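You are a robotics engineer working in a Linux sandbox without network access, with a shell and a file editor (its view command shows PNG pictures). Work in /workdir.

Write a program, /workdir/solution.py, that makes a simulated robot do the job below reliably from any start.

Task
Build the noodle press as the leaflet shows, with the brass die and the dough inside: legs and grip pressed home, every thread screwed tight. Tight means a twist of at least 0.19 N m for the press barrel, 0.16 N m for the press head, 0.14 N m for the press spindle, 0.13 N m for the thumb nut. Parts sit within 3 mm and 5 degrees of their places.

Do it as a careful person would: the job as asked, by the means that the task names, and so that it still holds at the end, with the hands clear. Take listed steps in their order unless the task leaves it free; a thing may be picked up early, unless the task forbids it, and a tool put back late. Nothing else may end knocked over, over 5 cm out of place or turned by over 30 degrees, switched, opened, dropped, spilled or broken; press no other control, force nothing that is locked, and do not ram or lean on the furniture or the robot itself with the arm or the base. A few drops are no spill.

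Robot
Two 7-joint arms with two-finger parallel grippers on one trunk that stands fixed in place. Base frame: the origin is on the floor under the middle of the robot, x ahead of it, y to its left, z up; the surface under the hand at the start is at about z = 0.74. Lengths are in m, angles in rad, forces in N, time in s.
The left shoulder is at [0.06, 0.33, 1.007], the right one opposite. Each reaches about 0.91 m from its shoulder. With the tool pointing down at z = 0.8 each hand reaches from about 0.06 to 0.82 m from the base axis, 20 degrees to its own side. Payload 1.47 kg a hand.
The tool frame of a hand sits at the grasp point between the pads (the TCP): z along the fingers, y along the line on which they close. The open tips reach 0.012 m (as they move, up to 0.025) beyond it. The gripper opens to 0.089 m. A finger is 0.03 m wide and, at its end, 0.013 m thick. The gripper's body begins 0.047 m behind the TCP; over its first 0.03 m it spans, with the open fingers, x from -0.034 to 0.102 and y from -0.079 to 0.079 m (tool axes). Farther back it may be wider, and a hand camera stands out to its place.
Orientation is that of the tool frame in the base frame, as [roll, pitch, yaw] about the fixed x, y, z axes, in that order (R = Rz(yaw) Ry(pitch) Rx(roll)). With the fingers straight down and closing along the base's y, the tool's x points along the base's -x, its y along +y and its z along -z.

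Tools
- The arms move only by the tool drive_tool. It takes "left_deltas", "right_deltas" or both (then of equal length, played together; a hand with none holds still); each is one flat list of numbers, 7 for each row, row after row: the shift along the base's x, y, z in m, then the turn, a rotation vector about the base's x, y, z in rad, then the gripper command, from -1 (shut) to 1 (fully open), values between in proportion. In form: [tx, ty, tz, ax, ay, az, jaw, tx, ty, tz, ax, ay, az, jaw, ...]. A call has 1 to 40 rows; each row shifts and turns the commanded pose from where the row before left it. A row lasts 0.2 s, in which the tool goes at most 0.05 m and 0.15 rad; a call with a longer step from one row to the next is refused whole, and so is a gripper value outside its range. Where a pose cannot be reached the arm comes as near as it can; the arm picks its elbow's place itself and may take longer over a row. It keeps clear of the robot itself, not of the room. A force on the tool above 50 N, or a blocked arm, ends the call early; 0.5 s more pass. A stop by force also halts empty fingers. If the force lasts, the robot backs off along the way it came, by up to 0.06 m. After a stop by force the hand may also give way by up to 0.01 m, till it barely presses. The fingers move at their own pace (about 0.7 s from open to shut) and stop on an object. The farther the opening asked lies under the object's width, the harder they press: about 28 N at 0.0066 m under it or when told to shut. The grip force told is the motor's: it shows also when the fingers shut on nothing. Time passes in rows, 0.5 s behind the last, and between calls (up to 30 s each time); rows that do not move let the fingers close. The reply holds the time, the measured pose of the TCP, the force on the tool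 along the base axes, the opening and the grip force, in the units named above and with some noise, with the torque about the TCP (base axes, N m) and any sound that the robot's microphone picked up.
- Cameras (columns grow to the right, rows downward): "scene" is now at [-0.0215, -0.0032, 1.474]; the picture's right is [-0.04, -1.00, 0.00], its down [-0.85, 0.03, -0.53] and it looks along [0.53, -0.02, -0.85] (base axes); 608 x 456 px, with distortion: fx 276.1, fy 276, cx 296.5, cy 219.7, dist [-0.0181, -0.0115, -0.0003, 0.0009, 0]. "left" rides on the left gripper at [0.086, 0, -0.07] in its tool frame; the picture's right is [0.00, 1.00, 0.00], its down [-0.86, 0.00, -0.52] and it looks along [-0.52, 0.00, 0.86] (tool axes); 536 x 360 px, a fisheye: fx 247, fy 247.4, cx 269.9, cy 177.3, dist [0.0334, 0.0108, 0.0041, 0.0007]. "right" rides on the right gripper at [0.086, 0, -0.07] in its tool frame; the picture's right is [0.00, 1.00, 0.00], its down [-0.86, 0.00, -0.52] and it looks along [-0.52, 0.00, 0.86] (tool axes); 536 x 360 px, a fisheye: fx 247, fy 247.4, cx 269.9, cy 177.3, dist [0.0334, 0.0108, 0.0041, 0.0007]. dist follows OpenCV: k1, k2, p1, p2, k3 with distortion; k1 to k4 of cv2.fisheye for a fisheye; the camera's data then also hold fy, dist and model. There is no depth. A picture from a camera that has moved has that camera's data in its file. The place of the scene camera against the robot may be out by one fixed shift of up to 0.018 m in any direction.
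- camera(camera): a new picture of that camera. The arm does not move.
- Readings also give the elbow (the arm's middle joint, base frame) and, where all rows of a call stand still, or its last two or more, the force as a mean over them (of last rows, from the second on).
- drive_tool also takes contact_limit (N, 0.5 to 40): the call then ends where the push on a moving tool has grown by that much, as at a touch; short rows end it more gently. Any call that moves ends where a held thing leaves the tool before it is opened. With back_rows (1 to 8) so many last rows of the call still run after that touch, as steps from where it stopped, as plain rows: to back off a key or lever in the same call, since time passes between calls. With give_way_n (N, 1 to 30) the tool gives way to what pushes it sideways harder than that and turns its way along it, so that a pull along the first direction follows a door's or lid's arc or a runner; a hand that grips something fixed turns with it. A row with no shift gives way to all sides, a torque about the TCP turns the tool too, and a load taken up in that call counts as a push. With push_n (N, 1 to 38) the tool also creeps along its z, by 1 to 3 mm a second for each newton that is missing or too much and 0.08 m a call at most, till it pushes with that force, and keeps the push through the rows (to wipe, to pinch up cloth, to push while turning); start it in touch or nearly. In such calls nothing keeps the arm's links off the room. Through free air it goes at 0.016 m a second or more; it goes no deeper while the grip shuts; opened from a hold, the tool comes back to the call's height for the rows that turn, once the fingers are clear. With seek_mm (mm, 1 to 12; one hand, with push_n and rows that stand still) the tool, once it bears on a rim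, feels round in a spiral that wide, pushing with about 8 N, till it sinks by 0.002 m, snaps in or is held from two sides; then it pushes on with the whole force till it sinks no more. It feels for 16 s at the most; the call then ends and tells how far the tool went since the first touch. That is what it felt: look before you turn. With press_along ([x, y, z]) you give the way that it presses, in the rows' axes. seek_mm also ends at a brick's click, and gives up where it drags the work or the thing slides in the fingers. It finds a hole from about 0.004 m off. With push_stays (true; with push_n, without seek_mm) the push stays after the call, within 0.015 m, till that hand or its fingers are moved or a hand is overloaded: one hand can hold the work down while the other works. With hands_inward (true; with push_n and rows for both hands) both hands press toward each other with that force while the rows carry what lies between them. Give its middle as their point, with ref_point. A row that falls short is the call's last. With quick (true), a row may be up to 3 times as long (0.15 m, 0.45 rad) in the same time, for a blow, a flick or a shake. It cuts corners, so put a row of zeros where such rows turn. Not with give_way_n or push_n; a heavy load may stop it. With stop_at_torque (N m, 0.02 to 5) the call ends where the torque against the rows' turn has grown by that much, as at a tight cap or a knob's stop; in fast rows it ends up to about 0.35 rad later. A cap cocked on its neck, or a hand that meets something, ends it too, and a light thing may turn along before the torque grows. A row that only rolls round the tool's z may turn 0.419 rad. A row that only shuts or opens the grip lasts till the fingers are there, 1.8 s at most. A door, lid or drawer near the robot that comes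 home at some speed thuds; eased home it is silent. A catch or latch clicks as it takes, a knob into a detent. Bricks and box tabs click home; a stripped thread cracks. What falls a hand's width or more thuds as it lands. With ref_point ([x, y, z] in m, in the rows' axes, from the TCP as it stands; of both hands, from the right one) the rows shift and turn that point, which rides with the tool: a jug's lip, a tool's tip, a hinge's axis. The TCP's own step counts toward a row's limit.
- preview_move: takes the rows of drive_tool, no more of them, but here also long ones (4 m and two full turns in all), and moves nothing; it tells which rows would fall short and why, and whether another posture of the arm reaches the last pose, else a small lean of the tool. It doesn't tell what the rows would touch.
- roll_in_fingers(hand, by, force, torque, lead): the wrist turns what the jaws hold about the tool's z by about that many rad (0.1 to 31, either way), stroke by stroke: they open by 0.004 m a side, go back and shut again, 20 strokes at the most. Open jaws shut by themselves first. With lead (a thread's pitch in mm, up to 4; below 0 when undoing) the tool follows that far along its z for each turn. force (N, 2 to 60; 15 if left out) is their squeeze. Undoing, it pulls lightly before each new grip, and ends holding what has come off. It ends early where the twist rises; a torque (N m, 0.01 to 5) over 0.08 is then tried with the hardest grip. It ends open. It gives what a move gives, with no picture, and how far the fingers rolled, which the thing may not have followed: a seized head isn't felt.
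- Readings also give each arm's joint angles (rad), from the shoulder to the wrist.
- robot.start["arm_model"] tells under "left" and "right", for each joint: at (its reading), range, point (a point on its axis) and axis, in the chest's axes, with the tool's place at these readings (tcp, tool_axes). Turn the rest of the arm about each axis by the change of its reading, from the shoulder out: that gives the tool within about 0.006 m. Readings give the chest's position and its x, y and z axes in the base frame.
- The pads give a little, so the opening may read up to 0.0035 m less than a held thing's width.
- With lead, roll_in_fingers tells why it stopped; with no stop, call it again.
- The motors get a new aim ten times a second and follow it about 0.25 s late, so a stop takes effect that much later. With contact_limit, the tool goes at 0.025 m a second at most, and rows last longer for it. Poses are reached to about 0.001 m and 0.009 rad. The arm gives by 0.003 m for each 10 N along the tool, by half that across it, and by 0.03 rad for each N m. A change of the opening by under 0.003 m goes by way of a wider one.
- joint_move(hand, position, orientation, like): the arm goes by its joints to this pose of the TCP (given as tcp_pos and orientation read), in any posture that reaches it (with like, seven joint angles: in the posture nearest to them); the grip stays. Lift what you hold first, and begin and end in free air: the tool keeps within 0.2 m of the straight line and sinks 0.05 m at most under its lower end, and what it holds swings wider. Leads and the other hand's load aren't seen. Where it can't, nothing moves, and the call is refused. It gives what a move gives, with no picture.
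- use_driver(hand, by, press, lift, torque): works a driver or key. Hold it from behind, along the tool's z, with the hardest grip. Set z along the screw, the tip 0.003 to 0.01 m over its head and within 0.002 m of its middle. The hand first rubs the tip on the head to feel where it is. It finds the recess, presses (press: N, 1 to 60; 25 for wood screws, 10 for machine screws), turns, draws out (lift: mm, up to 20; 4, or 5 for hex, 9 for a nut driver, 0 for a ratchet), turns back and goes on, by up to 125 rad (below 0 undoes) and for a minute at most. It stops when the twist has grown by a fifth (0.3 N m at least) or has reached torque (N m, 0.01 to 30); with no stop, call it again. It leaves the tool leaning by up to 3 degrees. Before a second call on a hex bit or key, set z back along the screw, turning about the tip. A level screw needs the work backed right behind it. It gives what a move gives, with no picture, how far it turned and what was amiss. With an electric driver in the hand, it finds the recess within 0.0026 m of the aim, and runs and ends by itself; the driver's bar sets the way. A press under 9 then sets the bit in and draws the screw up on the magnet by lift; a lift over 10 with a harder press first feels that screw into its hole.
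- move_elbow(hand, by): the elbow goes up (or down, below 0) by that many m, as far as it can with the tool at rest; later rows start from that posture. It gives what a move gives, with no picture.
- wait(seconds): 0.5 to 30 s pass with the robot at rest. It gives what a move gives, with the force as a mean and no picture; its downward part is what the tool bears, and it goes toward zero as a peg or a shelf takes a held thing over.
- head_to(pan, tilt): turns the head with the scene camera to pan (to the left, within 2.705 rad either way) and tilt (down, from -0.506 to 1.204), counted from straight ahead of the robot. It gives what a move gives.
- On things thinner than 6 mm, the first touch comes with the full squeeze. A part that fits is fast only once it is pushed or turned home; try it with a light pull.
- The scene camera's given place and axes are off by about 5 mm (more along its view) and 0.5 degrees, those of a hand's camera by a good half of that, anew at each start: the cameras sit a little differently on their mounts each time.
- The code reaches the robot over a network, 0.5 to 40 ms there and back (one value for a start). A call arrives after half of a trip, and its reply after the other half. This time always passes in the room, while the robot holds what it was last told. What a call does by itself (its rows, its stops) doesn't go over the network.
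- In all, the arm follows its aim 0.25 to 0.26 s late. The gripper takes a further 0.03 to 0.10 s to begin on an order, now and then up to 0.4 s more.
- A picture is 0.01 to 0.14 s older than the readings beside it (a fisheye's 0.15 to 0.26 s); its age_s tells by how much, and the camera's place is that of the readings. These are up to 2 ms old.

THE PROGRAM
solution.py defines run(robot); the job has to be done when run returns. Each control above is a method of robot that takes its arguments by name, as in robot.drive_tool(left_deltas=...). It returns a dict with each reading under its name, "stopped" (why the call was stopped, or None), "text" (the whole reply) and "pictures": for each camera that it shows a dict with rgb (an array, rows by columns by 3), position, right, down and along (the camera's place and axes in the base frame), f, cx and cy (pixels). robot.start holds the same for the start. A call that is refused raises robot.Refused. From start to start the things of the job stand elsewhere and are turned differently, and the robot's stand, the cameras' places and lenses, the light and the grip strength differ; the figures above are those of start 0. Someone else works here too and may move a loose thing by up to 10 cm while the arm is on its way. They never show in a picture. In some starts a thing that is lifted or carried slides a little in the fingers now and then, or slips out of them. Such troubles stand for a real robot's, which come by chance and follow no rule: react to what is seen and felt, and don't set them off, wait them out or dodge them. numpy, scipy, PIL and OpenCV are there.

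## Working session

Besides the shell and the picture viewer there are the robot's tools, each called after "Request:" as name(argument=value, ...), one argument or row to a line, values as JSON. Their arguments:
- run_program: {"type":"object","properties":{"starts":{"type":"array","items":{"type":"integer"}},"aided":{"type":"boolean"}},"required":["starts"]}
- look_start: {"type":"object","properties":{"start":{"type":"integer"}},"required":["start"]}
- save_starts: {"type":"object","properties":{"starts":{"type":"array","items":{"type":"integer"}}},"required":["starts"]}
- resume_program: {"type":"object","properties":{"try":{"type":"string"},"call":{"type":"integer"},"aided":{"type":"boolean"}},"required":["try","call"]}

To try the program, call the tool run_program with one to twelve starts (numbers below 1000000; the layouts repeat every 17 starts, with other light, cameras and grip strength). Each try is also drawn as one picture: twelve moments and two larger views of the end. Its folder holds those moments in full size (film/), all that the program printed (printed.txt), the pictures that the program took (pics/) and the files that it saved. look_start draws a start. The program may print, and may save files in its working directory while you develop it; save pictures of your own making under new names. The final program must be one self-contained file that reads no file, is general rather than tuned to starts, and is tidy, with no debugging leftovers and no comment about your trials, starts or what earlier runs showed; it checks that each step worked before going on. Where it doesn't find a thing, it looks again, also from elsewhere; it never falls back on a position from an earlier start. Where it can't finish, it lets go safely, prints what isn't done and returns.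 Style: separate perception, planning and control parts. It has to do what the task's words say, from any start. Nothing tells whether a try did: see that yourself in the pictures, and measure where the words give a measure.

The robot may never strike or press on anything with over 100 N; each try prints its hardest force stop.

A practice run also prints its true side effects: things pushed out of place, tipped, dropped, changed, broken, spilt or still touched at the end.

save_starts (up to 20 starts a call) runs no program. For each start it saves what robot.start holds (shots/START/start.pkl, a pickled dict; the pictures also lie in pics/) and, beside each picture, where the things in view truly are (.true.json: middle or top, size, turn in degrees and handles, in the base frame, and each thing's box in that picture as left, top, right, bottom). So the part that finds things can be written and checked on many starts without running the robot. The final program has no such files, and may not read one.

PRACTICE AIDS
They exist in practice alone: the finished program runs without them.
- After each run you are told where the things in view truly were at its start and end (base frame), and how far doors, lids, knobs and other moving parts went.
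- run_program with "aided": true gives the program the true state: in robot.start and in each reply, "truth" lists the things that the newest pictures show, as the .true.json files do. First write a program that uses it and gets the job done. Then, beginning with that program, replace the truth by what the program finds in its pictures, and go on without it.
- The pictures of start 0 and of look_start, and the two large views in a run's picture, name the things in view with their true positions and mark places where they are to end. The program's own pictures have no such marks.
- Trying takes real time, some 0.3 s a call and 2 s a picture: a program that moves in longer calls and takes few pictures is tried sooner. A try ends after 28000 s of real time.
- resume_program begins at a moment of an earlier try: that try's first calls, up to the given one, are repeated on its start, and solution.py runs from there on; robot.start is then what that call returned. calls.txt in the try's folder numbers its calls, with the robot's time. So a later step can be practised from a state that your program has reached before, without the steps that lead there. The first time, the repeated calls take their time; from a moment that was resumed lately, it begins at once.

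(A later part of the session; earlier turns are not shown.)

```bash
cd /workdir && cat src/34_world.py src/40_plan.py
```

```text
IN_PLACE = stiffness([0.00015, 0.00015, 0.004], [0.02, 0.02, 0.1])
ON_PARENT = stiffness([0.0007, 0.0007, 1e-5], [1e-4, 1e-4, 0.05])
PROPPED = stiffness([0.005, 0.005, 1e-4], [0.02, 0.02, 0.02])
LOOSELY_FITTED = (DISH, DIE, DOUGH, PISTON, CRANK, GRIP)      # these do not tell where the press stands
CRANK_DROOP = 0.17      # until the nut is on, the crank hangs askew on its square


class Trouble(Exception):
    """Something did not go as planned."""


class World:
    """What is known of the table and the things on it."""

    def __init__(self, views):
        """Reads a survey of the table."""
        for mount in {view.mount for view in views}:
            mount.balance([view for view in views if view.mount is mount])
        self.board = find_board(views)
        self.rack = self.board and find_rack(views, self.board)
        if not self.rack:
            raise Trouble("the board with its rack is not to be seen")
        self.clutter = find_clutter(views, self.board)
        self.press, self.loose = [], []
        self.press = self.search(views).find([BASE])
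        if not self.press:
            raise Trouble("the base is not to be seen")
        self.press[0].pose = Pose([*self.press[0].pose.p[:2], self.board.top[2]], yaw_turn(self.press[0].pose.yaw))
        self.calibrate(views, (3, 3, 2, 1.5, 1, 1))
        self.loose = self.search(views).find(self.missing())

    @property
    def bodies(self):
        return [self.rack] + self.press + self.loose

    def fitted(self, shape):
        return next(body for body in self.press if body.shape is shape)

    def loose_parts(self, shape):
        return [body for body in self.loose if body.shape is shape]

    def missing(self):
        shapes = list(LOOSE_PARTS)
        for body in self.press + self.loose:
            shapes.remove(body.shape)
        return shapes

    def on_board(self, points, margin=0.0):
        return (np.abs(self.board.pose.local(points)[..., :2]) < BOARD.high[:2] - margin).all(-1)

    def search(self, views, without=(), near=None):
        return Search(views, self.board, self.clutter, [body for body in self.bodies if body not in without], near)

    def cover(self, bodies, extra=()):
        """Tells these bodies what may hide them."""
        for body in bodies:
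            body.covers = [other for other in self.bodies + list(extra)
                           if other is not body and np.linalg.norm(other.middle - body.middle) < 0.25]

    def calibrate(self, views, reaches=(2.5, 2, 1.5, 1, 1, 0.8, 0.8)):
        """Fits the cameras' mounts together with the places of the things that stand upright."""
        mounts = list(dict.fromkeys(view.mount for view in views))
        standing = [body for body in self.bodies if body.pose.tilt < 0.02]
        self.cover(standing)
        refine([([body], views, STANDING) for body in [self.board] + standing], reaches, mounts)

    def confirm(self, body, views):
        """Whether a loose part still lies about where it was; its pose is measured anew."""
        search, standing = self.search(views, [body]), body.pose.tilt < 0.02
        starts = [Body(body.shape, body.pose), standing and search.guess(body.shape, body.middle, 0.01, [body.pose.R])[1]]
        rating, seen = max((search.sharpen(start, STANDING if standing else PROPPED) for start in starts if start),
                           key=lambda pair: pair[0] + pair[1].support)
        there = rating > 0.45 and seen.support > 0.42 and np.linalg.norm(seen.middle - body.middle) < 0.012
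        if there:
            body.pose, body.support = seen.pose, seen.support
        return there

    def revise(self, views):
        """After a new survey: finds the press, and the loose parts that are no longer where they were."""
        if not self.locate_press(views):
            self.find_press(views)
        self.loose = [body for body in self.loose if body.sure and self.confirm(body, views)]
        self.loose += self.search(views).find(self.missing())

    def find_near(self, shape, views, place):
        """Looks for a part in close views of a place, and for those of its neighbours that have gone from theirs."""
        gone = [body for body in self.loose
                if np.linalg.norm(body.middle - place) < 0.1 and not (body.sure and self.confirm(body, views))]
        found = self.search(views, gone, place).find([shape] + [body.shape for body in gone])
        shapes = [body.shape for body in found]
        for body in gone:
            body.sure = False
            if body.shape in shapes:
                shapes.remove(body.shape)
                self.loose.remove(body)
        for body in found:
            body.sure = np.linalg.norm(body.middle - place) < 0.1
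        self.loose += found
        return shape in shapes

    def locate_press(self, views, held=()):
        """Measures where the press stands; false, with nothing changed, if it is not about where it was."""
        frame = [body for body in self.press if body.shape not in LOOSELY_FITTED]
        copies = [Body(body.shape, body.pose) for body in frame]
        self.cover(frame, held)
        for copy, body in zip(copies, frame):
            copy.covers = body.covers
        refine([(copies, views, STANDING)], (2.5, 2, 1.5, 1, 1, 0.8))
        frame[0].support = sum(copy.support * copy.shown for copy in copies) / sum(copy.shown + 1 for copy in copies)
        there = frame[0].support > 0.4 and np.linalg.norm(copies[0].pose.p - frame[0].pose.p) < 0.005
        if there:
            self.move_press(copies[0].pose)
        return there

    def move_press(self, pose):
        old = self.press[0].pose
        change = Pose([*pose.p[:2], old.p[2]], yaw_turn(pose.yaw)) @ Pose(old.p, yaw_turn(old.yaw)).inverse()
        for body in self.press:
            body.pose = change @ body.pose

    def find_press(self, views):
        """Looks for the base anew; of its three like turns, takes the one at which the parts on it show."""
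        old = self.press[0].pose
        found = self.search(views, self.press + self.loose).find([BASE])
        if not found:
            raise Trouble("the base is not to be seen")
        yaw = old.yaw + wrap(found[0].pose.yaw - old.yaw, BASE.period)
        options = []
        for third in THIRDS:
            self.move_press(Pose([*found[0].pose.p[:2], old.p[2]], yaw_turn(yaw + third)))
            self.locate_press(views)
            self.cover(self.press)
            refine([(self.press, views, STANDING)], (0.8,))
            options.append((sum(body.support for body in self.press) + 0.2 * (third == 0), self.press[0].pose))
        self.move_press(max(options, key=lambda option: option[0])[1])

    def seat_of(self, step, views=(), held=()):
        """The pose at which a step's part is to end, measured on its parent in these views."""
        parent = Body(step.parent, self.fitted(step.parent).pose)
        if views:
            self.cover([self.fitted(step.parent)], held)
            parent.covers = self.fitted(step.parent).covers
            refine([([parent], views, ON_PARENT)], (1.5, 1, 0.8))
        return parent.pose @ step.seat

    def measure_turn(self, body, views, offsets):
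        """Measures how a part of the press is turned about its axis, starting from these offsets."""
        self.cover([body])
        seen = best_fit(body, [body.pose @ Pose(R=yaw_turn(offset)) for offset in offsets], views, TURNING)
        body.pose = Pose(body.pose.p, yaw_turn(seen.pose.yaw))

    def measure_fitted(self, body, step, views):
        """The part as the views show it at or over its seat."""
        self.cover([body])
        start = body.pose @ Pose(R=turn([0, CRANK_DROOP * (body.shape is CRANK), 0]))
        heights = np.arange(0, min(step.entry, 0.02) + 0.003, 0.005)
        tries = [Body(body.shape, start.raised(height), body.covers) for height in heights]
        for attempt in tries:
            refine([([attempt], views, FREE if body.shape is DISH else IN_PLACE)], (3, 2, 1.5, 1, 1, 0.8))
        tries[0].support += 0.04
        return max(tries, key=lambda attempt: attempt.support)


def measure_grip(body, grip, view):
    """How a part sits in the fingers, whose pads leave it free only in their plane; unchanged unless it has slid."""
    tool, play = view.tool, 0.06 if body.shape is DISH else 0.01
    tie, reaches = stiffness([0.001, 0.0005, 0.002], [play, 0.04, play], tool.R), (4, 3, 2, 1.5, 1, 0.8)

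    def slid(across, along, angle):
        return tool @ grip.turned(turn([0, angle, 0]), np.array([0, 0, 0.015])).shifted([across, 0, along])

    seen = best_fit(body, [tool @ grip], [view], tie, reaches)
    if seen.support < 0.55:
        starts = itertools.starmap(slid, itertools.product((-0.004, 0, 0.004), (0, 0.005, 0.01), (-0.2, 0, 0.2)))
        other = best_fit(body, starts, [view], tie, reaches)
        seen = other if other.support > seen.support + 0.08 else seen
    measured = tool.inverse() @ seen.pose
    changes = np.r_[(measured.p - grip.p) / [0.0017, 0.0017, 0.0025], rotvec(measured.R @ grip.R.T) / 0.05]
    return measured if np.abs(changes).max() > 1 and seen.support > 0.35 else grip
# ======================================================================================
# PLANNING
# ======================================================================================

DOWN = np.diag([-1.0, 1.0, -1.0])      # fingers down, closing along y, the camera on the robot's side


def pointing_down(yaw):
    """The tool's orientation with the fingers down and the camera looking toward that bearing."""
    return yaw_turn(yaw) @ DOWN


class Kinematics:
    """An arm's joints. Postures are sought with the elbow up, in line with the hand, so it stays off the walls."""

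    def __init__(self, start, hand):
        model = start["arm_model"][hand]
        self.zero, self.limits = np.array(model["at"]), np.array(model["range"])
        self.points, self.axes = np.array(model["point"]), unit(model["axis"])
        self.tool = Pose(model["tcp"], Rotation.from_matrix(np.array(model["tool_axes"]).T).as_matrix())
        self.chest = Pose(start["chest position"], np.array(start["chest axes"]).T)
        self.shoulder = self.chest.apply(self.points[0])

    def forward(self, angles):
        """The tool's pose, and each joint's place and axis."""
        R, p = self.chest.R, self.chest.p
        points, axes = np.empty((7, 3)), np.empty((7, 3))
        for i in range(7):
            points[i], axes[i] = R @ self.points[i] + p, R @ self.axes[i]
            R = R @ turn(self.axes[i] * (angles[i] - self.zero[i]))
            p = points[i] - R @ self.points[i]
        return Pose(p, R) @ self.tool, points, axes

    def _first_guess(self, pose):
        wrist = pose.apply([0, 0, -0.2]) - self.shoulder
        bearing = math.atan2(wrist[1], wrist[0]) * np.sign(self.axes[0][2])
        stretch = np.clip((np.hypot(*wrist[:2]) - 0.25) / 0.45, 0, 1)
        angles = np.array([bearing, 1.3 * stretch - 0.4, 0, 2.7 - 1.6 * stretch, 0, 0.8 + 0.4 * stretch, 0])
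        tool, _, axes = self.forward(angles)
        angles[6] = rotvec(swing(pose.axis, tool.axis) @ pose.R @ tool.R.T) @ axes[6]
        return angles

    def solve(self, pose, near=None):
        """The joint angles for a pose, or None where it is out of easy reach.

        With near, the posture follows on from that one, so the wrist does not unwind on the way.
        """
        angles = self._first_guess(pose) if near is None else np.array(near, float)
        free = [0, 1, 3, 4, 5, 6]
        for _ in range(40):
            tool, points, axes = self.forward(angles)
            error = np.r_[pose.p - tool.p, 0.3 * cv2.Rodrigues(pose.R @ tool.R.T)[0].ravel()]
            if np.abs(error).max() < 2e-4:
                break
            jacobian = np.r_[np.cross(axes, tool.p - points).T, 0.3 * axes.T][:, free]
            step = jacobian.T @ np.linalg.solve(jacobian @ jacobian.T + 2e-4 * np.eye(6), error)
            angles[free] += step / max(1, np.abs(step).max() / 0.5)
        else:
            return None
        if near is None:
            angles[6] = wrap(angles[6])
        margins = np.array([0.1, 0.1, 0.1, 0.01, 0.1, 0.1, 0.12])
        within = (angles > self.limits[:, 0] + margins).all() and (angles < self.limits[:, 1] - margins).all()
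        return angles if within and angles[3] > 0.75 else None


@functools.lru_cache(64)
def hand_boxes(opening):
    """Boxes round the whole hand with its camera, in the tool frame."""
    return finger_boxes(opening) + [(np.array([0.03, -0.025, -0.14]), np.array([0.104, 0.025, -0.048])),
                                    (np.array([-0.05, -0.05, -0.29]), np.array([0.05, 0.05, -0.16]))]


def box_distance(points, low, high):
    return np.linalg.norm(np.maximum(np.maximum(low - points, points - high), 0), axis=1)


class Space:
    """The free room that one arm has among the things, the other arm and the walls."""

    LINK_RADIUS = 0.065

    def __init__(self, world, arm, other, other_angles, without):
        self.world, self.kinematics = world, arm.kinematics
        tool, joints, _ = other.kinematics.forward(other_angles)
        self.other_hand = tool.p
        chain = [joints[0] - 0.25 * UP, joints[1], joints[3], joints[5], joints[6], tool.apply([0.03, 0, -0.05])]
        spine = np.vstack([np.linspace(a, b, 10) for a, b in zip(chain, chain[1:])])
        shell = (spine[:, None] + 0.075 * np.vstack([np.eye(3), -np.eye(3)])).reshape(-1, 3)
        corners = world.board.pose.apply(box_corners(BOARD.low, BOARD.high - 1.5 * MM * UP)[[4, 5, 7, 6, 4]])
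        rim = np.vstack([np.linspace(a, b, 200) for a, b in zip(corners, corners[1:])])
        self.cloud = np.vstack([world.clutter, shell, rim] +
                               [body.points() for body in world.bodies if body is not without])
        self.tree = cKDTree(self.cloud)
        self._nearby = {}

    def nearby(self, point):
        """The points of the things that a hand with its middle at about this point may come close to."""
        cell = tuple(np.round(point / 0.04))
        if cell not in self._nearby:
            self._nearby[cell] = self.cloud[np.linalg.norm(self.cloud - 0.04 * np.array(cell), axis=1) < 0.26]
        return self._nearby[cell]

    def height(self, points):
        """The least height of these points over the board or the table."""
        return (points[:, 2] - TABLE - BOARD.height * self.world.on_board(points, -0.003)).min()

    def hand_height(self, tool, opening):
        return self.height(tool.apply(np.vstack([box_corners(*box) for box in hand_boxes(opening)])))

    def hand_gap(self, tool, opening, cloud=None):
        """The hand's distance from the things, told up to 0.05 m."""
        local = tool.local(self.nearby(tool.apply([0.02, 0, -0.13])) if cloud is None else cloud)
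        local = local[((local > [-0.1, -0.13, -0.34]) & (local < [0.155, 0.13, 0.075])).all(1)]
        return min(box_distance(local, *box).min(initial=0.05) for box in hand_boxes(opening))

    def arm_gap(self, angles):
        """The distance of forearm and wrist from the things and from the walls beside and behind the table."""
        _, joints, _ = self.kinematics.forward(angles)
        spine = np.vstack([np.linspace(joints[3], joints[5], 8), np.linspace(joints[5], joints[6], 3)])
        walls = (np.array([0.42, 0.66]) - self.world.board.pose.local(spine)[:, :2]).min()
        return min(self.tree.query(spine, distance_upper_bound=0.2)[0].min(), walls) - self.LINK_RADIUS

    def gap(self, tool, angles, opening, load=None):
        """The least distance of arm, hand and load (points in the tool frame) from anything."""
        gap = min(self.hand_gap(tool, opening), self.hand_height(tool, opening), self.arm_gap(angles))
        if load is None:
            return gap
        points = tool.apply(load)
        return min(gap, self.height(points), self.tree.query(points, distance_upper_bound=0.05)[0].min())
```

```bash
cd /workdir && cat src/42_grasp.py
```

```text
class Pinch:
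    """How the fingers take a part, in mm.

    width: the part's width there. tips: the point between the fingertips, from the upright line about which the grasp
    may be spun. face: the heights between which the pads can bear. room: what the open fingers leave on each side.
    roll: a sideways lean of the hand, for a slanted wall.
    """

    def __init__(self, width, tips, face, room=8, roll=0.0, spins=24, about=(0, 0)):
        self.width, self.tips, self.face = width * MM, np.array(tips, float) * MM, np.array(face, float) * MM
        self.room, self.roll, self.about = room * MM, roll, np.r_[about, 0] * MM
        self.spins = np.arange(spins) * 2 * math.pi / spins


# The first pinch of a part is the one by which it is fitted; the others only get it out of a tight corner.
PINCHES = {
    LEG: [Pinch(17, (0, 0, 26), (30, 68), 9)],
    DISH: [Pinch(4.5, (0, 42.2, 10), (10, 25), 7.5, roll=-0.43)],
    COLLAR: [Pinch(53.4, (0, 0, 9.3), (8, 17), 7)],
    DIE: [Pinch(46.6, (0, 0, 11), (8, 18), 7)],
    BARREL: [Pinch(53.6, (0, 0, 42), (35, 74), 7)],
    DOUGH: [Pinch(38.4, (0, 0, 28), (14, 37))],
    PISTON: [Pinch(15.8, (0, 0, 18), (14, 28))],
    HEAD: [Pinch(31.8, (0, 0, 19), (18, 35))],
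    SPINDLE: [Pinch(28, (0, 0, 52), (56.5, 70.5), 9)],
    CRANK: [Pinch(21.8, (6, 0, 2), (0, 11), 7, spins=2), Pinch(11.4, (0, 0, 2), (0, 11), 7, spins=2, about=(32, 0)),
            Pinch(7.8, (0, 0, 13), (12, 26), 7, spins=8, about=(CRANK_ARM, 0))],
    NUT: [Pinch(25, (0, 0, 5), (3.5, 16), 7)],
    GRIP: [Pinch(21.8, (0, 0, 10), (14, 30), 7)],
}
FITTING_TURN = {COLLAR: COLLAR.period, CRANK: SPINDLE.period}      # the turns after which these fit their seats again
SLENDER = (LEG, SPINDLE)        # these stand poorly on the board, and their long shanks leave room for a leaning hand
LEAST_ROOM = 3.5 * MM


class Grasp:
    """The tool's pose in a part's frame: spun about the part's axis and leaning about the line on which it closes.

    depth and aside shift it along the tool's z and x.
    """

    def __init__(self, shape, pinch, spin=0.0, flip=0, lean=0.0, depth=0.0, aside=0.0, room=None):
        self.shape, self.width, self.spin, self.lean = shape, pinch.width, spin, lean
        self.kind = pinch, flip, lean, depth, aside
        self.opening = pinch.width + 2 * (room or pinch.room)
        R = turn([pinch.roll, lean, 0]) @ yaw_turn(math.pi * flip) @ DOWN
        pivot = np.r_[pinch.tips[:2], pinch.face.mean()] if lean else pinch.tips
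        self.tip = tip_reach(pinch.width)
        unspun = Pose(pivot + R @ [aside, 0, depth - self.tip], R)
        self.tool = Pose(pinch.about, yaw_turn(spin)) @ unspun
        face = unspun.local(pinch.tips * [1, 1, 0] + np.arange(*pinch.face, MM)[:, None] * UP)
        self.hold = MM * np.count_nonzero((np.abs(face[:, 0]) < 0.015) & (face[:, 2] < self.tip))

    def standoff(self):
        """How far back the hand stands when its fingertips are clear of the part."""
        return 0.015 + self.tip - self.tool.local(self.shape.surface())[:, 2].min()

    @property
    def loosened(self):
        """The opening at which the part is let go."""
        return self.width + 0.008


class Move:
    """A planned carry: an arm takes a body with a grasp and brings it to a target pose."""

    def __init__(self, cost, arm, body, grasp, target):
        self.cost, self.arm, self.body, self.grasp, self.target = cost, arm, body, grasp, target
        self.final = False      # whether the target is the body's place in the press


def backed(tool, distance):
    return tool.shifted(-distance * tool.axis)


def cheapest(moves):
    return min((move for move in moves if move), key=lambda move: move.cost, default=None)


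def both_ways(*degrees):
    return [sign * math.radians(angle) for angle in degrees for sign in (-1, 1)]


def resting(shape, spot, R):
    """The pose at which a part so turned lies with its middle over a spot and its lowest point on it."""
    return Pose(spot - R @ shape.middle * [1, 1, 0] - (shape.surface() @ R[2]).min() * UP, R)


class Planner:
    """Chooses hands, grasps and ways."""

    LEANS = both_ways(15, 30, 45, 60)
    STEEPEST = 1.08     # the tool's greatest angle from straight down
    HOVER = 0.02        # a carried part is looked at so far over its seat's entry
    ALL_TURNS = np.arange(24) * math.pi / 12

    def __init__(self, world, arms):
        self.world, self.arms = world, arms
        self.failures = []      # tool poses at which a grasp went wrong

    def space(self, arm, without=None, other_parked=True):
        other = next(other for other in self.arms if other is not arm)
        return Space(self.world, arm, other, other.parked_angles if other_parked else other.angles, without)

    def stance_cost(self, space, poses, opening, least_gap):
        """The cost of coming to the first of these tool poses from the others; None where the arm cannot."""
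        apart = np.linalg.norm((poses[0].p - space.other_hand)[:2])
        angles = space.kinematics.solve(poses[0]) if apart > 0.2 else None
        gap = -1.0 if angles is None else min(space.hand_gap(pose, opening) for pose in poses)
        if gap < least_gap:
            return None
        postures = [angles] + [space.kinematics.solve(pose, angles) for pose in poses[1:]]
        if any(posture is None or space.arm_gap(posture) < 0.01 for posture in postures):
            return None
        elbow = max(0.0, 1.4 - min(posture[3] for posture in postures)) + 3 * max(0.0, angles[3] - 2.75)
        wrist = 0.05 * angles[6] ** 2 + 0.01 * angles[6] ** 4 + math.acos(min(1.0, -poses[0].axis[2]))
        failed = sum(np.linalg.norm(tool.p - poses[0].p) < 0.02 and np.linalg.norm(rotvec(tool.R.T @ poses[0].R)) < 0.6
                     for tool in self.failures)
        return 3 * (1 - min(gap, 0.012) / 0.012) ** 2 + elbow + wrist + 3 * max(0.0, 0.3 - apart) + 2 * failed

    def deepest(self, space, body, own, pinch, spin, flip, lean, aside, room):
        """The grasp of this kind that goes deepest with the fingers clear of everything, or None."""
        for depth in np.arange(10, -7, -2) * MM if lean else np.arange(0, -9, -2) * MM:
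            grasp = Grasp(body.shape, pinch, spin, flip, lean, depth, aside, room)
            tool = body.pose @ grasp.tool
            if -tool.axis[2] < math.cos(self.STEEPEST) or abs(tool.R[2, 1]) > 0.4 + abs(pinch.roll):
                return None
            if (grasp.hold >= 0.004 and min(space.hand_height(tool, grasp.width), space.hand_height(tool, grasp.opening)) > MM
                    and space.hand_gap(tool, grasp.opening) > 0.002
                    and not (lean and space.hand_gap(tool, grasp.opening, own) < MM)):
                return grasp
        return None

    def picks(self, space, body, leans, cramped=False):
        """The best grasps, with their costs, by which an arm can take a body up."""
        if np.linalg.norm((body.middle - space.kinematics.shoulder)[:2]) > 0.75 + 0.15 * any(leans):
            return []
        uphill = body.pose.R[2, :2] if body.pose.tilt > 0.02 and body.shape.period < 2 else (1, 0)
        asides, rooms = ((0.0, -0.007, 0.007), (None, LEAST_ROOM)) if cramped else ((0.0,), (None,))
        own, picks = body.points(), []
        for pinch in PINCHES[body.shape][:None if cramped else 1]:
            for spin, flip, lean, aside, room in itertools.product(
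                    pinch.spins + math.atan2(uphill[1], uphill[0]), range(1 + bool(pinch.roll)), leans, asides, rooms):
                grasp = self.deepest(space, body, own, pinch, spin, flip, lean, aside, room)
                if grasp:
                    tool = body.pose @ grasp.tool
                    cost = self.stance_cost(space, [tool, backed(tool, grasp.standoff), tool.raised(0.03)],
                                            grasp.opening, 0.002)
                    if cost is not None:
                        firmness = min(grasp.hold, 0.012) + min(grasp.kind[3], 0) / 2 - abs(aside) / 3
                        picks.append((cost + 0.5 * abs(lean) + 0.8 * bool(room) - 100 * firmness, grasp))
        return sorted(picks, key=lambda pick: pick[0])[:16]

    def carries(self, arm, body, seats, picks, hover, turns, may_drop=0.0):
        """For each seat, the cheapest move of a body there by one of these picks.

        A seat is a pose, and turns are the angles about the upright by which the body may arrive turned from it.
        """
        space = self.space(arm, body)
        for seat in seats:
            costs, moves = {}, []
            for (cost, grasp), angle in itertools.product(picks, turns):
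                angle -= grasp.spin * (len(turns) > 4 and seat.tilt < 0.02 and not body.shape.period > 2)
                target = seat.turned(yaw_turn(angle), seat.apply(body.shape.middle) if may_drop else seat.p)
                tool = target @ grasp.tool
                key = grasp.kind, tuple(np.round(tool.R, 2).ravel()), tuple(np.round(tool.p, 3))
                if key not in costs:
                    drop = max(0.0, MM - space.hand_height(tool, grasp.loosened))
                    tool = tool.raised(drop)
                    fits = -tool.axis[2] > math.cos(self.STEEPEST) and drop <= may_drop
                    costs[key] = drop, self.stance_cost(space, [tool, tool.raised(hover), backed(tool, grasp.standoff)],
                                                        grasp.loosened, 0.0005) if fits else None
                drop, arrival = costs[key]
                if arrival is not None:
                    outward = target.apply(body.shape.middle)[0] - seat.p[0]
                    moves.append(Move(cost + arrival + 200 * drop + 20 * outward * (not may_drop), arm, body, grasp,
                                      target.raised(drop)))
            yield cheapest(moves)

    def to_press(self, body, step, leans=(0.0,)):
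        """A move straight to the step's seat, or None."""
        seat = self.world.seat_of(step).raised(step.rest)
        turns = np.arange(0, 6.28, FITTING_TURN[body.shape]) if body.shape in FITTING_TURN else self.ALL_TURNS
        move = cheapest(next(self.carries(arm, body, [seat], self.picks(self.space(arm, body), body, leans),
                                          step.entry - step.rest + self.HOVER, turns)) for arm in self.arms)
        if move:
            move.final = True
        return move

    def free_spots(self, body, near):
        """Places on the board with room round them, the nearest to a place first."""
        reach = np.linalg.norm((body.shape.surface() - body.shape.middle)[:, :2 + (body.pose.tilt > 0.8)], axis=1).max()
        spots = self.world.board.pose.apply(level_grid((-0.12, -0.36), (0.13, 0.37), 0.02, BOARD.height).reshape(-1, 3))
        others = np.vstack([other.points() for other in self.world.bodies if other is not body])
        room = cKDTree(others[:, :2]).query(spots[:, :2])[0] - reach
        order = np.argsort(np.linalg.norm(spots - near, axis=1) + 4 * np.maximum(0, 0.06 - room))
        chosen = []
        for spot in spots[order[room[order] > 0.015]]:
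            if all(np.linalg.norm(spot - other) > 0.05 for other in chosen):
                chosen.append(spot)
        return chosen[:12]

    def to_board(self, body, R, leans, cramped, onward):
        """A move that sets a body, so turned, on a free spot from which an onward move can be found; or None."""
        seats = [resting(body.shape, spot, R) for spot in self.free_spots(body, self.world.press[0].pose.p)]
        options = [self.carries(arm, body, seats, self.picks(self.space(arm, body), body, leans, cramped),
                                self.HOVER, self.ALL_TURNS[::2], 0.012) for arm in self.arms]
        start = body.pose
        for move in filter(None, map(cheapest, zip(*options))):
            body.pose = move.target.raised(self.world.board.top[2] - move.target.apply(body.shape.surface())[:, 2].min())
            try:
                if onward():
                    return move
            finally:
                body.pose = start
        return None

    def next_move(self, bodies, step):
        """The move that brings one of these like parts to the step's seat, or a stage nearer to it; or None."""
        def direct(body):
            return self.to_press(body, step) or body.shape in SLENDER and self.to_press(body, step, self.LEANS)

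        def stood_up(body, leans, cramped=False):
            return self.to_board(body, np.eye(3), leans, cramped, lambda: self.to_press(body, step))

        def moved_lying(body):
            return body.pose.tilt > 0.8 and self.to_board(
                body, swing(body.pose.axis, unit(body.pose.axis * [1, 1, 0])) @ body.pose.R, both_ways(75, 90), True,
                lambda: direct(body) or stood_up(body, self.LEANS))

        stages = (lambda body: self.to_press(body, step), direct,
                  lambda body: body.pose.tilt < 0.02 and stood_up(body, [0.0]),
                  lambda body: stood_up(body, [0.0] + self.LEANS),
                  lambda body: body.pose.tilt < 1.3 and stood_up(body, [0.0] + self.LEANS[:6], True), moved_lying)
        return next(filter(None, (stage(body) for stage in stages for body in bodies)), None)

    def spot_for_load(self, arm):
        """A pose on the board at which an arm can put down what it holds, or None."""
        space, shape = self.space(arm), arm.load.shape
        for spot in self.free_spots(arm.load, arm.pose.p):
            options = []
            for yaw, tilt in itertools.product(self.ALL_TURNS[::2], {0.0, 1.2 * (shape is LEG)}):
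                target = resting(shape, spot, yaw_turn(yaw) @ turn(tilt * arm.grip.R[1]))
                tool = arm.tool_for(target)
                drop = max(0.0, MM - space.hand_height(tool, arm.opening))
                cost = self.stance_cost(space, [tool.raised(drop), tool.raised(drop + 0.04)], arm.opening + 0.008, 0.003)
                if cost is not None:
                    options.append((cost + 200 * drop, target.raised(drop)))
            if options:
                return min(options, key=lambda option: option[0])[1]
        return None

    def regrasp(self, body):
        """A move that only takes hold of a body, along its axis."""
        return cheapest(Move(cost, arm, body, grasp, body.pose) for arm in self.arms
                        for cost, grasp in self.picks(self.space(arm, body), body, (0.0,)))

    # Ways through the free room

    def column(self, space, pose, angles, opening, load):
        """Stations (pose, angles, gap) from a pose upward, drawn toward the shoulder where the arm would not reach."""
        stations = [(pose, angles, space.gap(pose, angles, opening, load))]
        while pose.p[2] < 1.17:
            inward = unit((space.kinematics.shoulder - pose.p) * [1, 1, 0])
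            for pull in np.arange(0, 0.06, 0.008):
                higher = pose.shifted(0.025 * UP + pull * inward)
                posture = space.kinematics.solve(higher, angles)
                if posture is not None:
                    break
            else:
                break
            pose, angles, gap = higher, posture, space.gap(higher, posture, opening, load)
            if gap < min(0.003, stations[-1][2] - MM):
                break
            stations.append((pose, angles, gap))
        return stations

    @staticmethod
    def sweep(kinematics, start, end):
        """Poses and angles along the straight line between two postures."""
        count = math.ceil((np.abs(end - start) / [0.035, 0.04, 0.1, 0.05, 0.1, 0.07, 0.17]).max()) + 1
        return [(kinematics.forward(angles)[0], angles) for angles in np.linspace(start, end, count + 1)]

    def route(self, arm, goal, opening):
        """Three lists of stations that lead to a pose: up, across (the ends of straight joint moves), and down."""
        space, kinematics = self.space(arm, other_parked=False), arm.kinematics
        load = arm.load and arm.grip.apply(arm.load.shape.surface()[::7])
        end = kinematics.solve(goal)
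        if end is None:
            raise Trouble("a pose is out of reach")
        start = kinematics.solve(arm.pose, arm.angles)
        rise = self.column(space, arm.pose, arm.angles if start is None else start, arm.opening, load)
        fall = self.column(space, goal, end, opening, load)
        wanted, options = 0.02 if arm.load else 0.03, []

        def rate(ups, across, downs):
            gap = min(across[0][2], across[-1][2])
            for (_, a, _), (_, b, _) in zip(across, across[1:]):
                for pose, angles in self.sweep(kinematics, a, b):
                    if gap > 0.003:
                        gap = min(gap, space.gap(pose, angles, arm.opening, load))
            options.append((gap, (ups, across, downs)))
            return gap

        for level in np.arange(max(rise[0][0].p[2], fall[0][0].p[2]) + MM, 1.22, 0.025):
            ups, downs = ([station for station in column if station[0].p[2] < level] for column in (rise, fall))
            if rate(ups[1:], [ups[-1], downs[-1]], downs[-2::-1]) >= wanted:
                return options[-1][1]
        folded = (rise[-1][1] + fall[-1][1]) / 2
        folded[1:6] = [-0.3, 0, 1.83, 0, 1.61]
        rate(rise[1:], [rise[-1], (kinematics.forward(folded)[0], folded, 1.0), fall[-1]], fall[-2::-1])
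        gap, way = max(options, key=lambda option: option[0])
        if gap < 0.005:
            raise Trouble("there is no free way")
        return way

    def clear_above(self, arm, pose, opening, wanted=0.02):
        """The lowest reachable pose over this one with that much room round the hand, or None."""
        space = self.space(arm)
        inward = unit((arm.kinematics.shoulder - pose.p) * [1, 1, 0])
        for height, pull in itertools.product(np.arange(0, 0.3, 0.02), np.arange(0, 0.1, 0.02)):
            shifted = pose.shifted(height * UP + pull * inward)
            angles = arm.kinematics.solve(shifted)
            if angles is not None and space.gap(shifted, angles, opening) >= wanted:
                return shifted
        return None

    def nearest_arm(self, place):
        return min(self.arms, key=lambda arm: np.linalg.norm(arm.kinematics.shoulder - place))

    def lookouts(self, arm, place, opening):
        """Up to three poses from which an arm's camera sees a place closely from different sides."""
        bearing = math.atan2(*(place - arm.kinematics.shoulder)[1::-1])
        poses = [self.clear_above(arm, Pose(place + yaw_turn(yaw) @ [-0.025, 0, 0.085], pointing_down(yaw)), opening)
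                 for yaw in bearing + math.pi + np.array([-2.1, 0, 2.1])]
        return [pose for pose in poses if pose]
```

```bash
cd /workdir && cat src/50_arm.py
```

```text
# ======================================================================================
# CONTROL
# ======================================================================================

WIDEST = 0.089


class Refusal(Trouble):
    """The robot refused a call, and nothing moved."""


class Slip(Trouble):
    """A part has left the fingers."""

    def __init__(self, name, place):
        super().__init__(f"the {name} slipped out of the fingers")
        self.place = place


class Lost(Trouble):
    """A part cannot be found any more."""


def still(rows):
    return [np.zeros(6)] * rows


def creep(shift, step):
    """Rows of at most that length along a straight line."""
    count = max(1, math.ceil(np.linalg.norm(shift) / step))
    return [np.r_[np.asarray(shift) / count, 0, 0, 0]] * count


class Link:
    """The robot, with its newest readings."""

    def __init__(self, robot):
        self.robot, self.readings = robot, robot.start

    def call(self, control, **arguments):
        try:
            reply = getattr(self.robot, control)(**arguments)
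        except self.robot.Refused as refusal:
            raise Refusal(f"{control} was refused: {refusal}") from refusal
        if "time" in reply:
            self.readings = reply
        return reply


class Arm:
    """One arm with its gripper and camera."""

    def __init__(self, link, hand):
        self.link, self.hand = link, hand
        self.kinematics = Kinematics(link.robot.start, hand)
        self.mount = Mount()
        self.aim = self.pose           # the commanded pose, as far as it is known
        self.asked = self.opening      # the opening that the fingers were last told
        self.load = None               # the body in the fingers
        self.grip = None               # its pose in the tool frame
        self.snapped = False           # whether a snap was heard since the load was taken
        self.grasp = None              # the grasp by which it was taken
        self.side = 1 if hand == "left" else -1
        self.parking = Pose([0.33, 0.38 * self.side, 1.12], pointing_down(math.pi))
        self.parked_angles = self.kinematics.solve(self.parking)

    def read(self, name):
        return np.array(self.link.readings[f"{self.hand}_{name}"], float)

    @property
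    def pose(self):
        return Pose(self.read("tcp_pos"), Rotation.from_euler("xyz", self.read("orientation")).as_matrix())

    @property
    def opening(self):
        return float(self.read("opening"))

    @property
    def angles(self):
        return self.read("joint angles")

    @property
    def parked(self):
        return np.linalg.norm(self.pose.p - self.parking.p) < 0.03

    @property
    def load_pose(self):
        return self.pose @ self.grip

    def tool_for(self, pose):
        """The tool's pose at which the load has this one."""
        return pose @ self.grip.inverse()

    def act(self, control, **arguments):
        """Makes a call that moves this arm; gives the reason of a stop, or None."""
        reply = self.link.call(control, **arguments)
        self.aim = self.pose
        self.snapped |= "snap" in reply["text"].partition("heard:")[2].partition("\n")[0]
        if self.load and "left the tool" in (reply["stopped"] or ""):
            name, self.load = self.load.shape.name, None
            raise Slip(name, self.load_pose.p)
        return reply["stopped"]

    def drive(self, steps, **options):
        """Plays rows of (shift, turn); gives the reason of a stop, or None."""
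        jaw = float(np.clip(2 * self.asked / WIDEST - 1, -1, 1))
        for first in range(0, len(steps), 40):
            rows = [float(value) for step in steps[first:first + 40] for value in (*step, jaw)]
            stopped = self.act("drive_tool", **{f"{self.hand}_deltas": rows}, **options)
            if stopped:
                return stopped
        return None

    def steps_through(self, poses, speed=1.0):
        """Rows along straight legs through these poses, starting and ending gently."""
        poses = [self.aim] + list(poses)
        shifts = [b.p - a.p for a, b in zip(poses, poses[1:])]
        turns = [rotvec(b.R @ a.R.T) for a, b in zip(poses, poses[1:])]
        marks = np.r_[0, np.cumsum([max(np.linalg.norm(s) / 0.047, np.linalg.norm(t) / 0.14, 1e-6) / speed
                                    for s, t in zip(shifts, turns)])]
        ramp = int(np.clip(math.ceil(2.2 * math.sqrt(marks[-1] * speed)), 1, 4))
        pace = np.convolve(np.ones(math.ceil(marks[-1])), np.hanning(ramp + 2)[1:-1])
        steps, last = [], poses[0]
        for mark in np.cumsum(pace) / pace.sum() * marks[-1]:
            leg = min(np.searchsorted(marks, mark, "right"), len(shifts)) - 1
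            share = (mark - marks[leg]) / (marks[leg + 1] - marks[leg])
            pose = Pose(poses[leg].p + share * shifts[leg], turn(share * turns[leg]) @ poses[leg].R)
            steps.append(np.r_[pose.p - last.p, rotvec(pose.R @ last.R.T)])
            last = pose
        return steps

    def glide(self, *poses, speed=1.0, rest=1):
        """Moves through these poses in free air."""
        stopped = self.drive(self.steps_through(poses, speed) + still(rest))
        if stopped:
            raise Trouble(f"the {self.hand} arm met something: {stopped}")
        # Each move ends a little off its aim, by chance; only a larger miss is a lasting one.
        miss = self.pose.p - poses[-1].p
        if np.linalg.norm(miss) < 0.002:
            self.aim = self.pose.shifted(-miss / 2)

    def swing_to(self, pose, angles):
        """Goes to a pose by the joints, which also puts the elbow back up."""
        stopped = self.act("joint_move", hand=self.hand, position=pose.p.tolist(), like=angles.tolist(),
                           orientation=Rotation.from_matrix(pose.R).as_euler("xyz").tolist())
        if stopped:
            raise Trouble(f"the {self.hand} arm met something: {stopped}")

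    def roll(self, angle, pitch, torque):
        """Turns the load about the tool's axis, stroke by stroke; gives the angle rolled and whether it is tight."""
        stopped = self.act("roll_in_fingers", hand=self.hand, by=angle, force=20, torque=torque,
                           lead=math.copysign(pitch, angle))
        self.asked = self.opening if angle > 0 else 0.0
        if stopped and "twist" not in stopped and angle > 0:
            raise Trouble(f"the turning was stopped: {stopped}")
        rolled = re.search(r"fingers rolled: (\S+)", self.link.readings["text"])
        return abs(float(rolled.group(1))) if rolled else 0.0, bool(stopped)

    def set_opening(self, width):
        self.asked = float(np.clip(width, 0, WIDEST))
        self.drive(still(1))

    def look(self):
        picture = self.link.call("camera", camera=self.hand)["pictures"][self.hand]
        return View(picture, self.pose, self.opening, self.mount)
```

```bash
cd /workdir && cat src/60_build.py
```

```text
class Builder:
    """Carries out the leaflet's steps."""

    ATTEMPTS = 6
    TWIST_MARGIN = 1.5
    # Where the left hand stands for a survey: x, y and the bearing in which it looks. The right hand mirrors it.
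    SURVEYS = ([(0.36, 0.44, -1.57), (0.58, 0.42, -1.57), (0.60, 0.20, 1.57), (0.36, 0.18, 1.57), (0.38, 0.10, -1.57),
                (0.55, 0.08, -1.57)],
               [(0.33, 0.40, 0.6), (0.58, 0.44, -2.4), (0.60, 0.25, 2.4), (0.42, 0.26, -0.8), (0.33, 0.12, 0.5),
                (0.56, 0.10, 3.0)])

    def __init__(self, robot):
        self.link = Link(robot)
        self.arms = [Arm(self.link, hand) for hand in HANDS]
        self.world = self.planner = None
        self.surveys = 0
        self.last_seen = None       # where a part that has gone astray was last known to be

    def build(self):
        done = 0
        try:
            self.get_to_know_table()
            for step in STEPS:
                self.carry_out(step)
                done += 1
        except Trouble as trouble:
            print(f"Stopping: {trouble}.")
        self.stand_clear()
        if done < len(STEPS):
            print("Not fitted:", ", ".join(step.shape.name for step in STEPS[done:]))
        else:
            print("The noodle press is built.")

    # Moving about

    def travel(self, arm, goal, opening=None):
        """Parks the other hand, and brings this one to a pose."""
        self.make_way(arm)
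        self.move(arm, goal, arm.opening if opening is None else opening)

    def move(self, arm, goal, opening):
        """Brings a hand to a pose, over the things in between; an empty one opens as asked on its way down."""
        ups, across, downs = self.planner.route(arm, goal, opening)
        rise, fall = ([pose for pose, _, _ in stations] for stations in (ups, downs))
        legs = [([pose for pose, _ in self.planner.sweep(arm.kinematics, start, end)[1:-1]] + [last], end)
                for (_, start, _), (last, end, _) in zip(across, across[1:])]
        if arm.load:
            arm.glide(*rise, *[pose for poses, _ in legs for pose in poses], *fall, speed=0.7)
            return
        if rise:
            arm.glide(*rise, rest=0)
        for poses, angles in legs:
            try:
                arm.swing_to(poses[-1], angles)
            except Refusal:
                arm.glide(*poses)
        arm.asked = opening
        if fall or abs(opening - arm.opening) > 0.004:
            arm.glide(*fall, goal)

    def make_way(self, arm):
        for other in self.arms:
            if other is not arm:
                self.park(other)

    def park(self, arm):
        if arm.parked:
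            return
        if self.planner:
            self.move(arm, arm.parking, arm.opening)
        else:
            arm.swing_to(arm.parking, arm.parked_angles)

    def stand_clear(self):
        """Puts down whatever is still held and parks both hands."""
        for arm in sorted(self.arms, key=lambda arm: not arm.load):
            with contextlib.suppress(Trouble):
                self.free_hand(arm)
            try:
                self.park(arm)
            except Trouble:
                with contextlib.suppress(Trouble):
                    arm.glide(arm.pose.raised(0.08), speed=0.5)

    # Looking

    def survey(self):
        """Pictures of the whole table from both hands, from other places than the last time."""
        views = []
        places = self.SURVEYS[self.surveys % len(self.SURVEYS)]
        self.surveys += 1
        for arm in [arm for arm in self.arms if not arm.load]:
            self.make_way(arm)
            for x, y, bearing in places:
                pose = Pose([x, arm.side * y, 1.05], pointing_down(arm.side * bearing))
                if self.planner:
                    pose = self.planner.clear_above(arm, pose, WIDEST)
                    if not pose:
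                        continue
                    self.travel(arm, pose, WIDEST)
                else:
                    angles = arm.kinematics.solve(pose)
                    if angles is None:
                        continue
                    with contextlib.suppress(Refusal):
                        arm.swing_to(pose, angles)
                views.append(arm.look())
        return views

    def get_to_know_table(self):
        views = self.survey()
        try:
            self.world = World(views)
        except Trouble:
            self.world = World(views + self.survey())
        self.planner = Planner(self.world, self.arms)
        for arm in reversed(self.arms):
            views += self.look_round(self.world.press[0].pose.p, arm)
        self.world.calibrate(views)

    def look_round(self, place, arm=None):
        """Close pictures of a place from several sides."""
        arm, views = arm or self.planner.nearest_arm(place), []
        for pose in self.planner.lookouts(arm, place, WIDEST):
            self.travel(arm, pose, WIDEST)
            views.append(arm.look())
        return views

    def seek(self, shape):
        """Looks for a part that has gone astray: first where it was last, then all over the table."""
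        place, self.last_seen = self.last_seen, None
        if place is not None and self.world.find_near(shape, self.look_round(place), place):
            return
        for _ in self.SURVEYS:
            self.world.revise(self.survey())
            if shape not in self.world.missing():
                return
        if not self.world.loose_parts(shape):
            raise Lost(f"the {shape.name} is not to be seen")

    # Taking a part

    def fetch(self, step):
        """Takes a step's part up, by a stop on the board if it lies badly or out of the right hand's reach."""
        for _ in range(10):
            if step.shape in self.world.missing():
                self.seek(step.shape)
            bodies = self.world.loose_parts(step.shape)
            doubtful = [body for body in bodies if not body.sure]
            if doubtful:
                self.doubt(doubtful[0])
                continue
            move = self.planner.next_move(bodies, step)
            if not move:
                raise Trouble(f"no hand can bring the {step.shape.name} to its place")
            if not self.approach(move):
                self.doubt(move.body)
                continue
            self.take(move, step)
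            if move.final:
                return move
            self.put_down(move.arm, move.target)
        raise Trouble(f"the {step.shape.name} does not stay where it was seen")

    def doubt(self, body):
        """Forgets a part's pose, so that it is looked for afresh."""
        self.world.loose.remove(body)
        self.last_seen = body.middle

    def approach(self, move):
        """Brings the open fingers round a part; false if a last look does not show it there."""
        arm, body, grasp = move.arm, move.body, move.grasp
        self.travel(arm, backed(body.pose @ grasp.tool, grasp.standoff), grasp.opening)
        if not self.world.confirm(body, [arm.look()]):
            return False
        tool = body.pose @ grasp.tool
        arm.glide(backed(tool, grasp.standoff - 0.005), rest=0)
        if arm.drive(creep(tool.p - arm.pose.p, 0.004) + still(1), contact_limit=4):
            if np.linalg.norm(tool.p - arm.pose.p) > 0.003:
                self.doubt(body)
                self.planner.failures.append(tool)
                arm.glide(backed(tool, grasp.standoff), speed=0.5)
                raise Trouble(f"the fingers met something at the {body.shape.name}")
        return True

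    def close_on(self, move):
        arm, body, grasp = move.arm, move.body, move.grasp
        arm.set_opening(0)
        if not -0.0045 < arm.opening - grasp.width < 0.005:
            self.doubt(body)
            self.planner.failures.append(arm.pose)
            arm.set_opening(grasp.opening)
            arm.glide(backed(arm.pose, grasp.standoff), speed=0.5)
            raise Trouble(f"the fingers did not close on the {body.shape.name} as they should")
        planned = grasp.tool.inverse()
        arm.load, arm.grasp, arm.snapped = body, grasp, False
        arm.grip = planned.shifted((arm.pose.local(body.pose.p) - planned.p) * [1, 0, 1])
        self.world.loose.remove(body)

    def take(self, move, step):
        arm, body = move.arm, move.body
        self.close_on(move)
        if body.threaded:
            arm.roll(-2 * math.pi * (step.rest / MM / step.pitch + 1), step.pitch, 2 * self.TWIST_MARGIN * step.twist)
            body.threaded = False
        out = body.pose.axis if body.shape in SLENDER and body.pose.tilt < 0.8 else UP
        arm.glide(arm.pose.shifted(0.03 * out), speed=0.5, rest=0)

    def bring_over(self, arm, target, height):
        """Carries the load over a target, and measures there how it sits in the fingers; gives the view."""
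        self.travel(arm, arm.tool_for(target).raised(height))
        body, view = arm.load, arm.look()
        body.pose = arm.load_pose
        self.world.cover([body])
        arm.grip = measure_grip(body, arm.grip, view)
        body.pose = arm.load_pose
        return view

    def let_go(self, arm):
        """Opens the fingers a little and draws them off the part."""
        body, arm.load = arm.load, None
        body.pose = arm.load_pose
        arm.set_opening(arm.grasp.loosened)
        arm.glide(backed(arm.pose, arm.grasp.standoff), speed=0.5)
        return body

    def put_down(self, arm, target):
        """Sets the load on the board."""
        self.bring_over(arm, target, 0.025)
        body = arm.load
        target = Pose(target.p, swing(body.pose.axis, target.axis) @ body.pose.R)
        arm.glide(arm.tool_for(target).raised(0.008), speed=0.5, rest=0)
        arm.drive(creep(-0.014 * UP, 0.002), contact_limit=2)
        self.let_go(arm)
        body.pose = resting(body.shape, np.r_[body.middle[:2], self.world.board.top[2]], target.R)
        body.sure = target.tilt < 0.02
        self.world.loose.append(body)

    def free_hand(self, arm):
        target = arm.load and self.planner.spot_for_load(arm)
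        if target:
            self.put_down(arm, target)

    # Fitting a part

    def carry_out(self, step):
        """Does a step; after a mishap it frees the hands, looks at how things stand and tries again."""
        for attempt in range(self.ATTEMPTS):
            try:
                if not (attempt and self.recover(step, attempt)):
                    self.fit(step)
                return
            except Lost:
                raise
            except Trouble as trouble:
                print(f"Fitting the {step.shape.name}: {trouble}.")
                if isinstance(trouble, Slip):
                    self.last_seen = np.r_[trouble.place[:2], TABLE + 0.03]
        raise Trouble(f"the {step.shape.name} could not be fitted")

    def recover(self, step, attempt):
        """True if the part turns out to lie in its place already."""
        for arm in self.arms:
            self.free_hand(arm)
            if arm.load:
                raise Lost(f"there is no room to put the {arm.load.shape.name} down")
        body = Body(step.shape, self.world.seat_of(step))
        if self.last_seen is not None and np.linalg.norm((self.last_seen - body.pose.p)[:2]) < 0.04:
            if step.joint == "let in" and self.tamp(self.planner.nearest_arm(body.top), body, step):
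                return True
            seen = self.see_at_seat(body, step, self.look_round(body.middle))
            if seen and self.sits(seen, body) and step.joint == "laid" and body.shape is not CRANK:
                self.world.press.append(body)
                return True
            if seen:
                self.world.loose.append(seen)
        if attempt % 2 == 0:
            self.world.revise(self.survey())
        return False

    def fit(self, step):
        move = self.fetch(step)
        arm = move.arm
        self.insert(move, step)
        if step.joint == "pressed":
            self.press_home(arm, step)
        if step.joint == "screwed":
            arm = self.screw_tight(move, step)
        body = self.let_go(arm)
        if not (step.joint == "let in" and self.tamp(arm, body, step)):
            self.check_fitted(body, step, [arm.look()])

    def insert(self, move, step):
        """Lowers the load into its seat as far as it goes without pressing or turning."""
        arm, body = move.arm, move.body
        target, hover, surveyed = move.target, step.entry - step.rest + Planner.HOVER, False
        for _ in range(3):
            view = self.bring_over(arm, target, hover)
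            if not self.world.locate_press([view], [body]) and not surveyed:
                on_base, surveyed = self.world.press[0].pose.inverse() @ target, True
                self.world.find_press(self.survey())
                view = self.bring_over(arm, self.world.press[0].pose @ on_base, hover)
                self.world.locate_press([view], [body])
            seat = self.world.seat_of(step, [view], [body])
            R = swing(body.pose.axis, UP) @ body.pose.R
            if body.shape in FITTING_TURN:
                R = yaw_turn(-wrap(Pose(R=R).yaw - seat.yaw, FITTING_TURN[body.shape])) @ R
            target = Pose(seat.p + step.rest * UP, R)
            above = step.entry - step.rest + 0.005
            arm.glide(arm.tool_for(target).raised(above), speed=0.5, rest=0)
            beyond = 0.0 if step.joint == "let in" else 0.004
            touched = arm.drive(creep(-(above + beyond) * UP, 0.002), give_way_n=2, contact_limit=5)
            if body.shape is DISH:      # held by its rim, it bears no push; the ring on the base guides it in
                return
            if touched and not arm.snapped and arm.load_pose.p[2] > target.p[2] + 0.002:
                arm.drive(still(4), push_n=8, seek_mm=3, press_along=[0, 0, -1])
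            if arm.snapped or arm.load_pose.p[2] < target.p[2] + 0.003:
                return
            arm.glide(arm.pose.raised(0.015), speed=0.4, rest=0)
        raise Trouble("it does not go in")

    def tamp(self, arm, body, step):
        """Nudges a part down the barrel with the shut fingertips; true if they feel its top at the right height."""
        body.pose = self.world.seat_of(step)
        R = swing(arm.pose.axis, -UP) @ arm.pose.R
        on_top = Pose(body.top + tip_reach(0) * UP, R)
        outside = Pose(self.world.fitted(BARREL).top + (tip_reach(0) + 0.03) * UP, R)
        self.travel(arm, outside, 0.0)
        for x, y in (0, 0), (0.005, 0), (-0.005, 0), (0, 0.006), (0, -0.006), (0, 0):
            arm.glide(on_top.shifted(R @ [x, y, 0]).raised(0.02), speed=0.5)
            arm.drive(creep(-0.026 * UP, 0.002), contact_limit=5)
            if arm.pose.p[2] > on_top.p[2] + 0.0015:
                arm.drive(still(4), push_n=12)
            excess = arm.pose.p[2] - on_top.p[2]
            arm.glide(arm.pose.raised(0.02 - excess), speed=0.5, rest=0)
            if excess < 0.0015:
                break
        arm.glide(outside, speed=0.5)
        if -0.004 < excess < 0.0015 or excess > 0 and body.shape is DOUGH:      # the piston may yet right the dough
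            self.world.press.append(body)
        return body in self.world.press

    def press_home(self, arm, step):
        """Pushes until the part is heard to snap in; failing that, it must hold against a light pull."""
        for force in (10, 13, 16):
            if not arm.snapped:
                arm.drive(still(4), push_n=force, press_along=[0, 0, -1])
        if not arm.snapped:
            arm.drive(creep(0.006 * UP, 0.002))
            if not arm.drive(creep((step.entry + 0.005) * UP, 0.002), contact_limit=3):
                raise Trouble("it does not snap home")

    def screw_tight(self, move, step):
        """Turns the part until it twice bears the twist asked for; gives the arm that holds it."""
        arm, body = move.arm, move.body
        seat = self.world.seat_of(step)
        if arm.pose.axis[2] > -math.cos(0.1):
            self.let_go(arm)
            body.pose, body.sure = seat.raised(step.rest), True
            self.world.loose.append(body)
            move = self.planner.regrasp(body)
            if not move or not self.approach(move):
                raise Trouble("it cannot be gripped along its axis")
            self.close_on(move)
            arm = move.arm
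        on_seat = Pose(seat.p + Grasp(body.shape, PINCHES[body.shape][0]).tool.p, swing(arm.pose.axis, -UP) @ arm.pose.R)
        turns, tight = 0.0, 0
        while turns < step.rest / MM / step.pitch + 4:
            if turns or np.linalg.norm((arm.pose.p - on_seat.p)[:2]) > 0.002:
                arm.asked = arm.grasp.loosened
                arm.drive(still(not turns))
                arm.glide(on_seat.raised(max(0.0, step.rest - turns * step.pitch * MM) * (not tight)))
            rolled, stopped = arm.roll(0.6 if tight else 4 * math.pi, step.pitch, self.TWIST_MARGIN * step.twist)
            turns += rolled / (2 * math.pi) + 0.01
            tight = tight + 1 if stopped else 0
            if tight == 2:
                body.threaded = True
                return arm
        self.let_go(arm)
        raise Trouble("its thread does not take")

    # Checking

    def see_at_seat(self, body, step, views):
        """The part as the views show it at its seat, or None; the body itself is put where it ought to be."""
        self.world.locate_press(views, [body])
        seat = self.world.seat_of(step)
        body.pose = Pose(seat.p, yaw_turn(Pose(R=swing(body.pose.axis, UP) @ body.pose.R).yaw))
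        seen = self.world.measure_fitted(body, step, views)
        seen.sure, seen.threaded = True, body.threaded
        return seen if seen.support > 0.3 else None

    @staticmethod
    def sits(seen, body):
        aside, above = np.linalg.norm((seen.middle - body.middle)[:2]), abs(seen.middle[2] - body.middle[2])
        if body.shape is CRANK:
            return above < 0.008 and seen.pose.tilt < CRANK_DROOP + 0.09
        return aside < 0.0027 and above < (0.0015 if body.shape is DISH else 0.0025) and seen.pose.tilt < 0.07

    def check_fitted(self, body, step, views):
        """Looks whether the part sits in its place; from then on it counts as a part of the press."""
        seen = self.see_at_seat(body, step, views)
        if not (seen and self.sits(seen, body)) or body.shape is SPINDLE:
            self.world.loose.append(body)
            try:
                views = views + self.look_round(body.top)
            finally:
                self.world.loose.remove(body)
            seen = self.see_at_seat(body, step, views)
        if not seen:
            self.last_seen = body.middle
            raise Trouble("it is not to be seen in its place")
        if not self.sits(seen, body):
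            self.world.loose.append(seen)
            raise Trouble("it does not sit down in its place")
        self.world.press.append(body)
        if body.shape is SPINDLE:
            self.world.measure_turn(body, views, np.arange(6) * SPINDLE.period / 6)
        if body.shape is NUT:
            self.world.measure_turn(self.world.fitted(CRANK), views, (-0.1, -0.05, 0.0, 0.05, 0.1))


def run(robot):
    Builder(robot).build()
```

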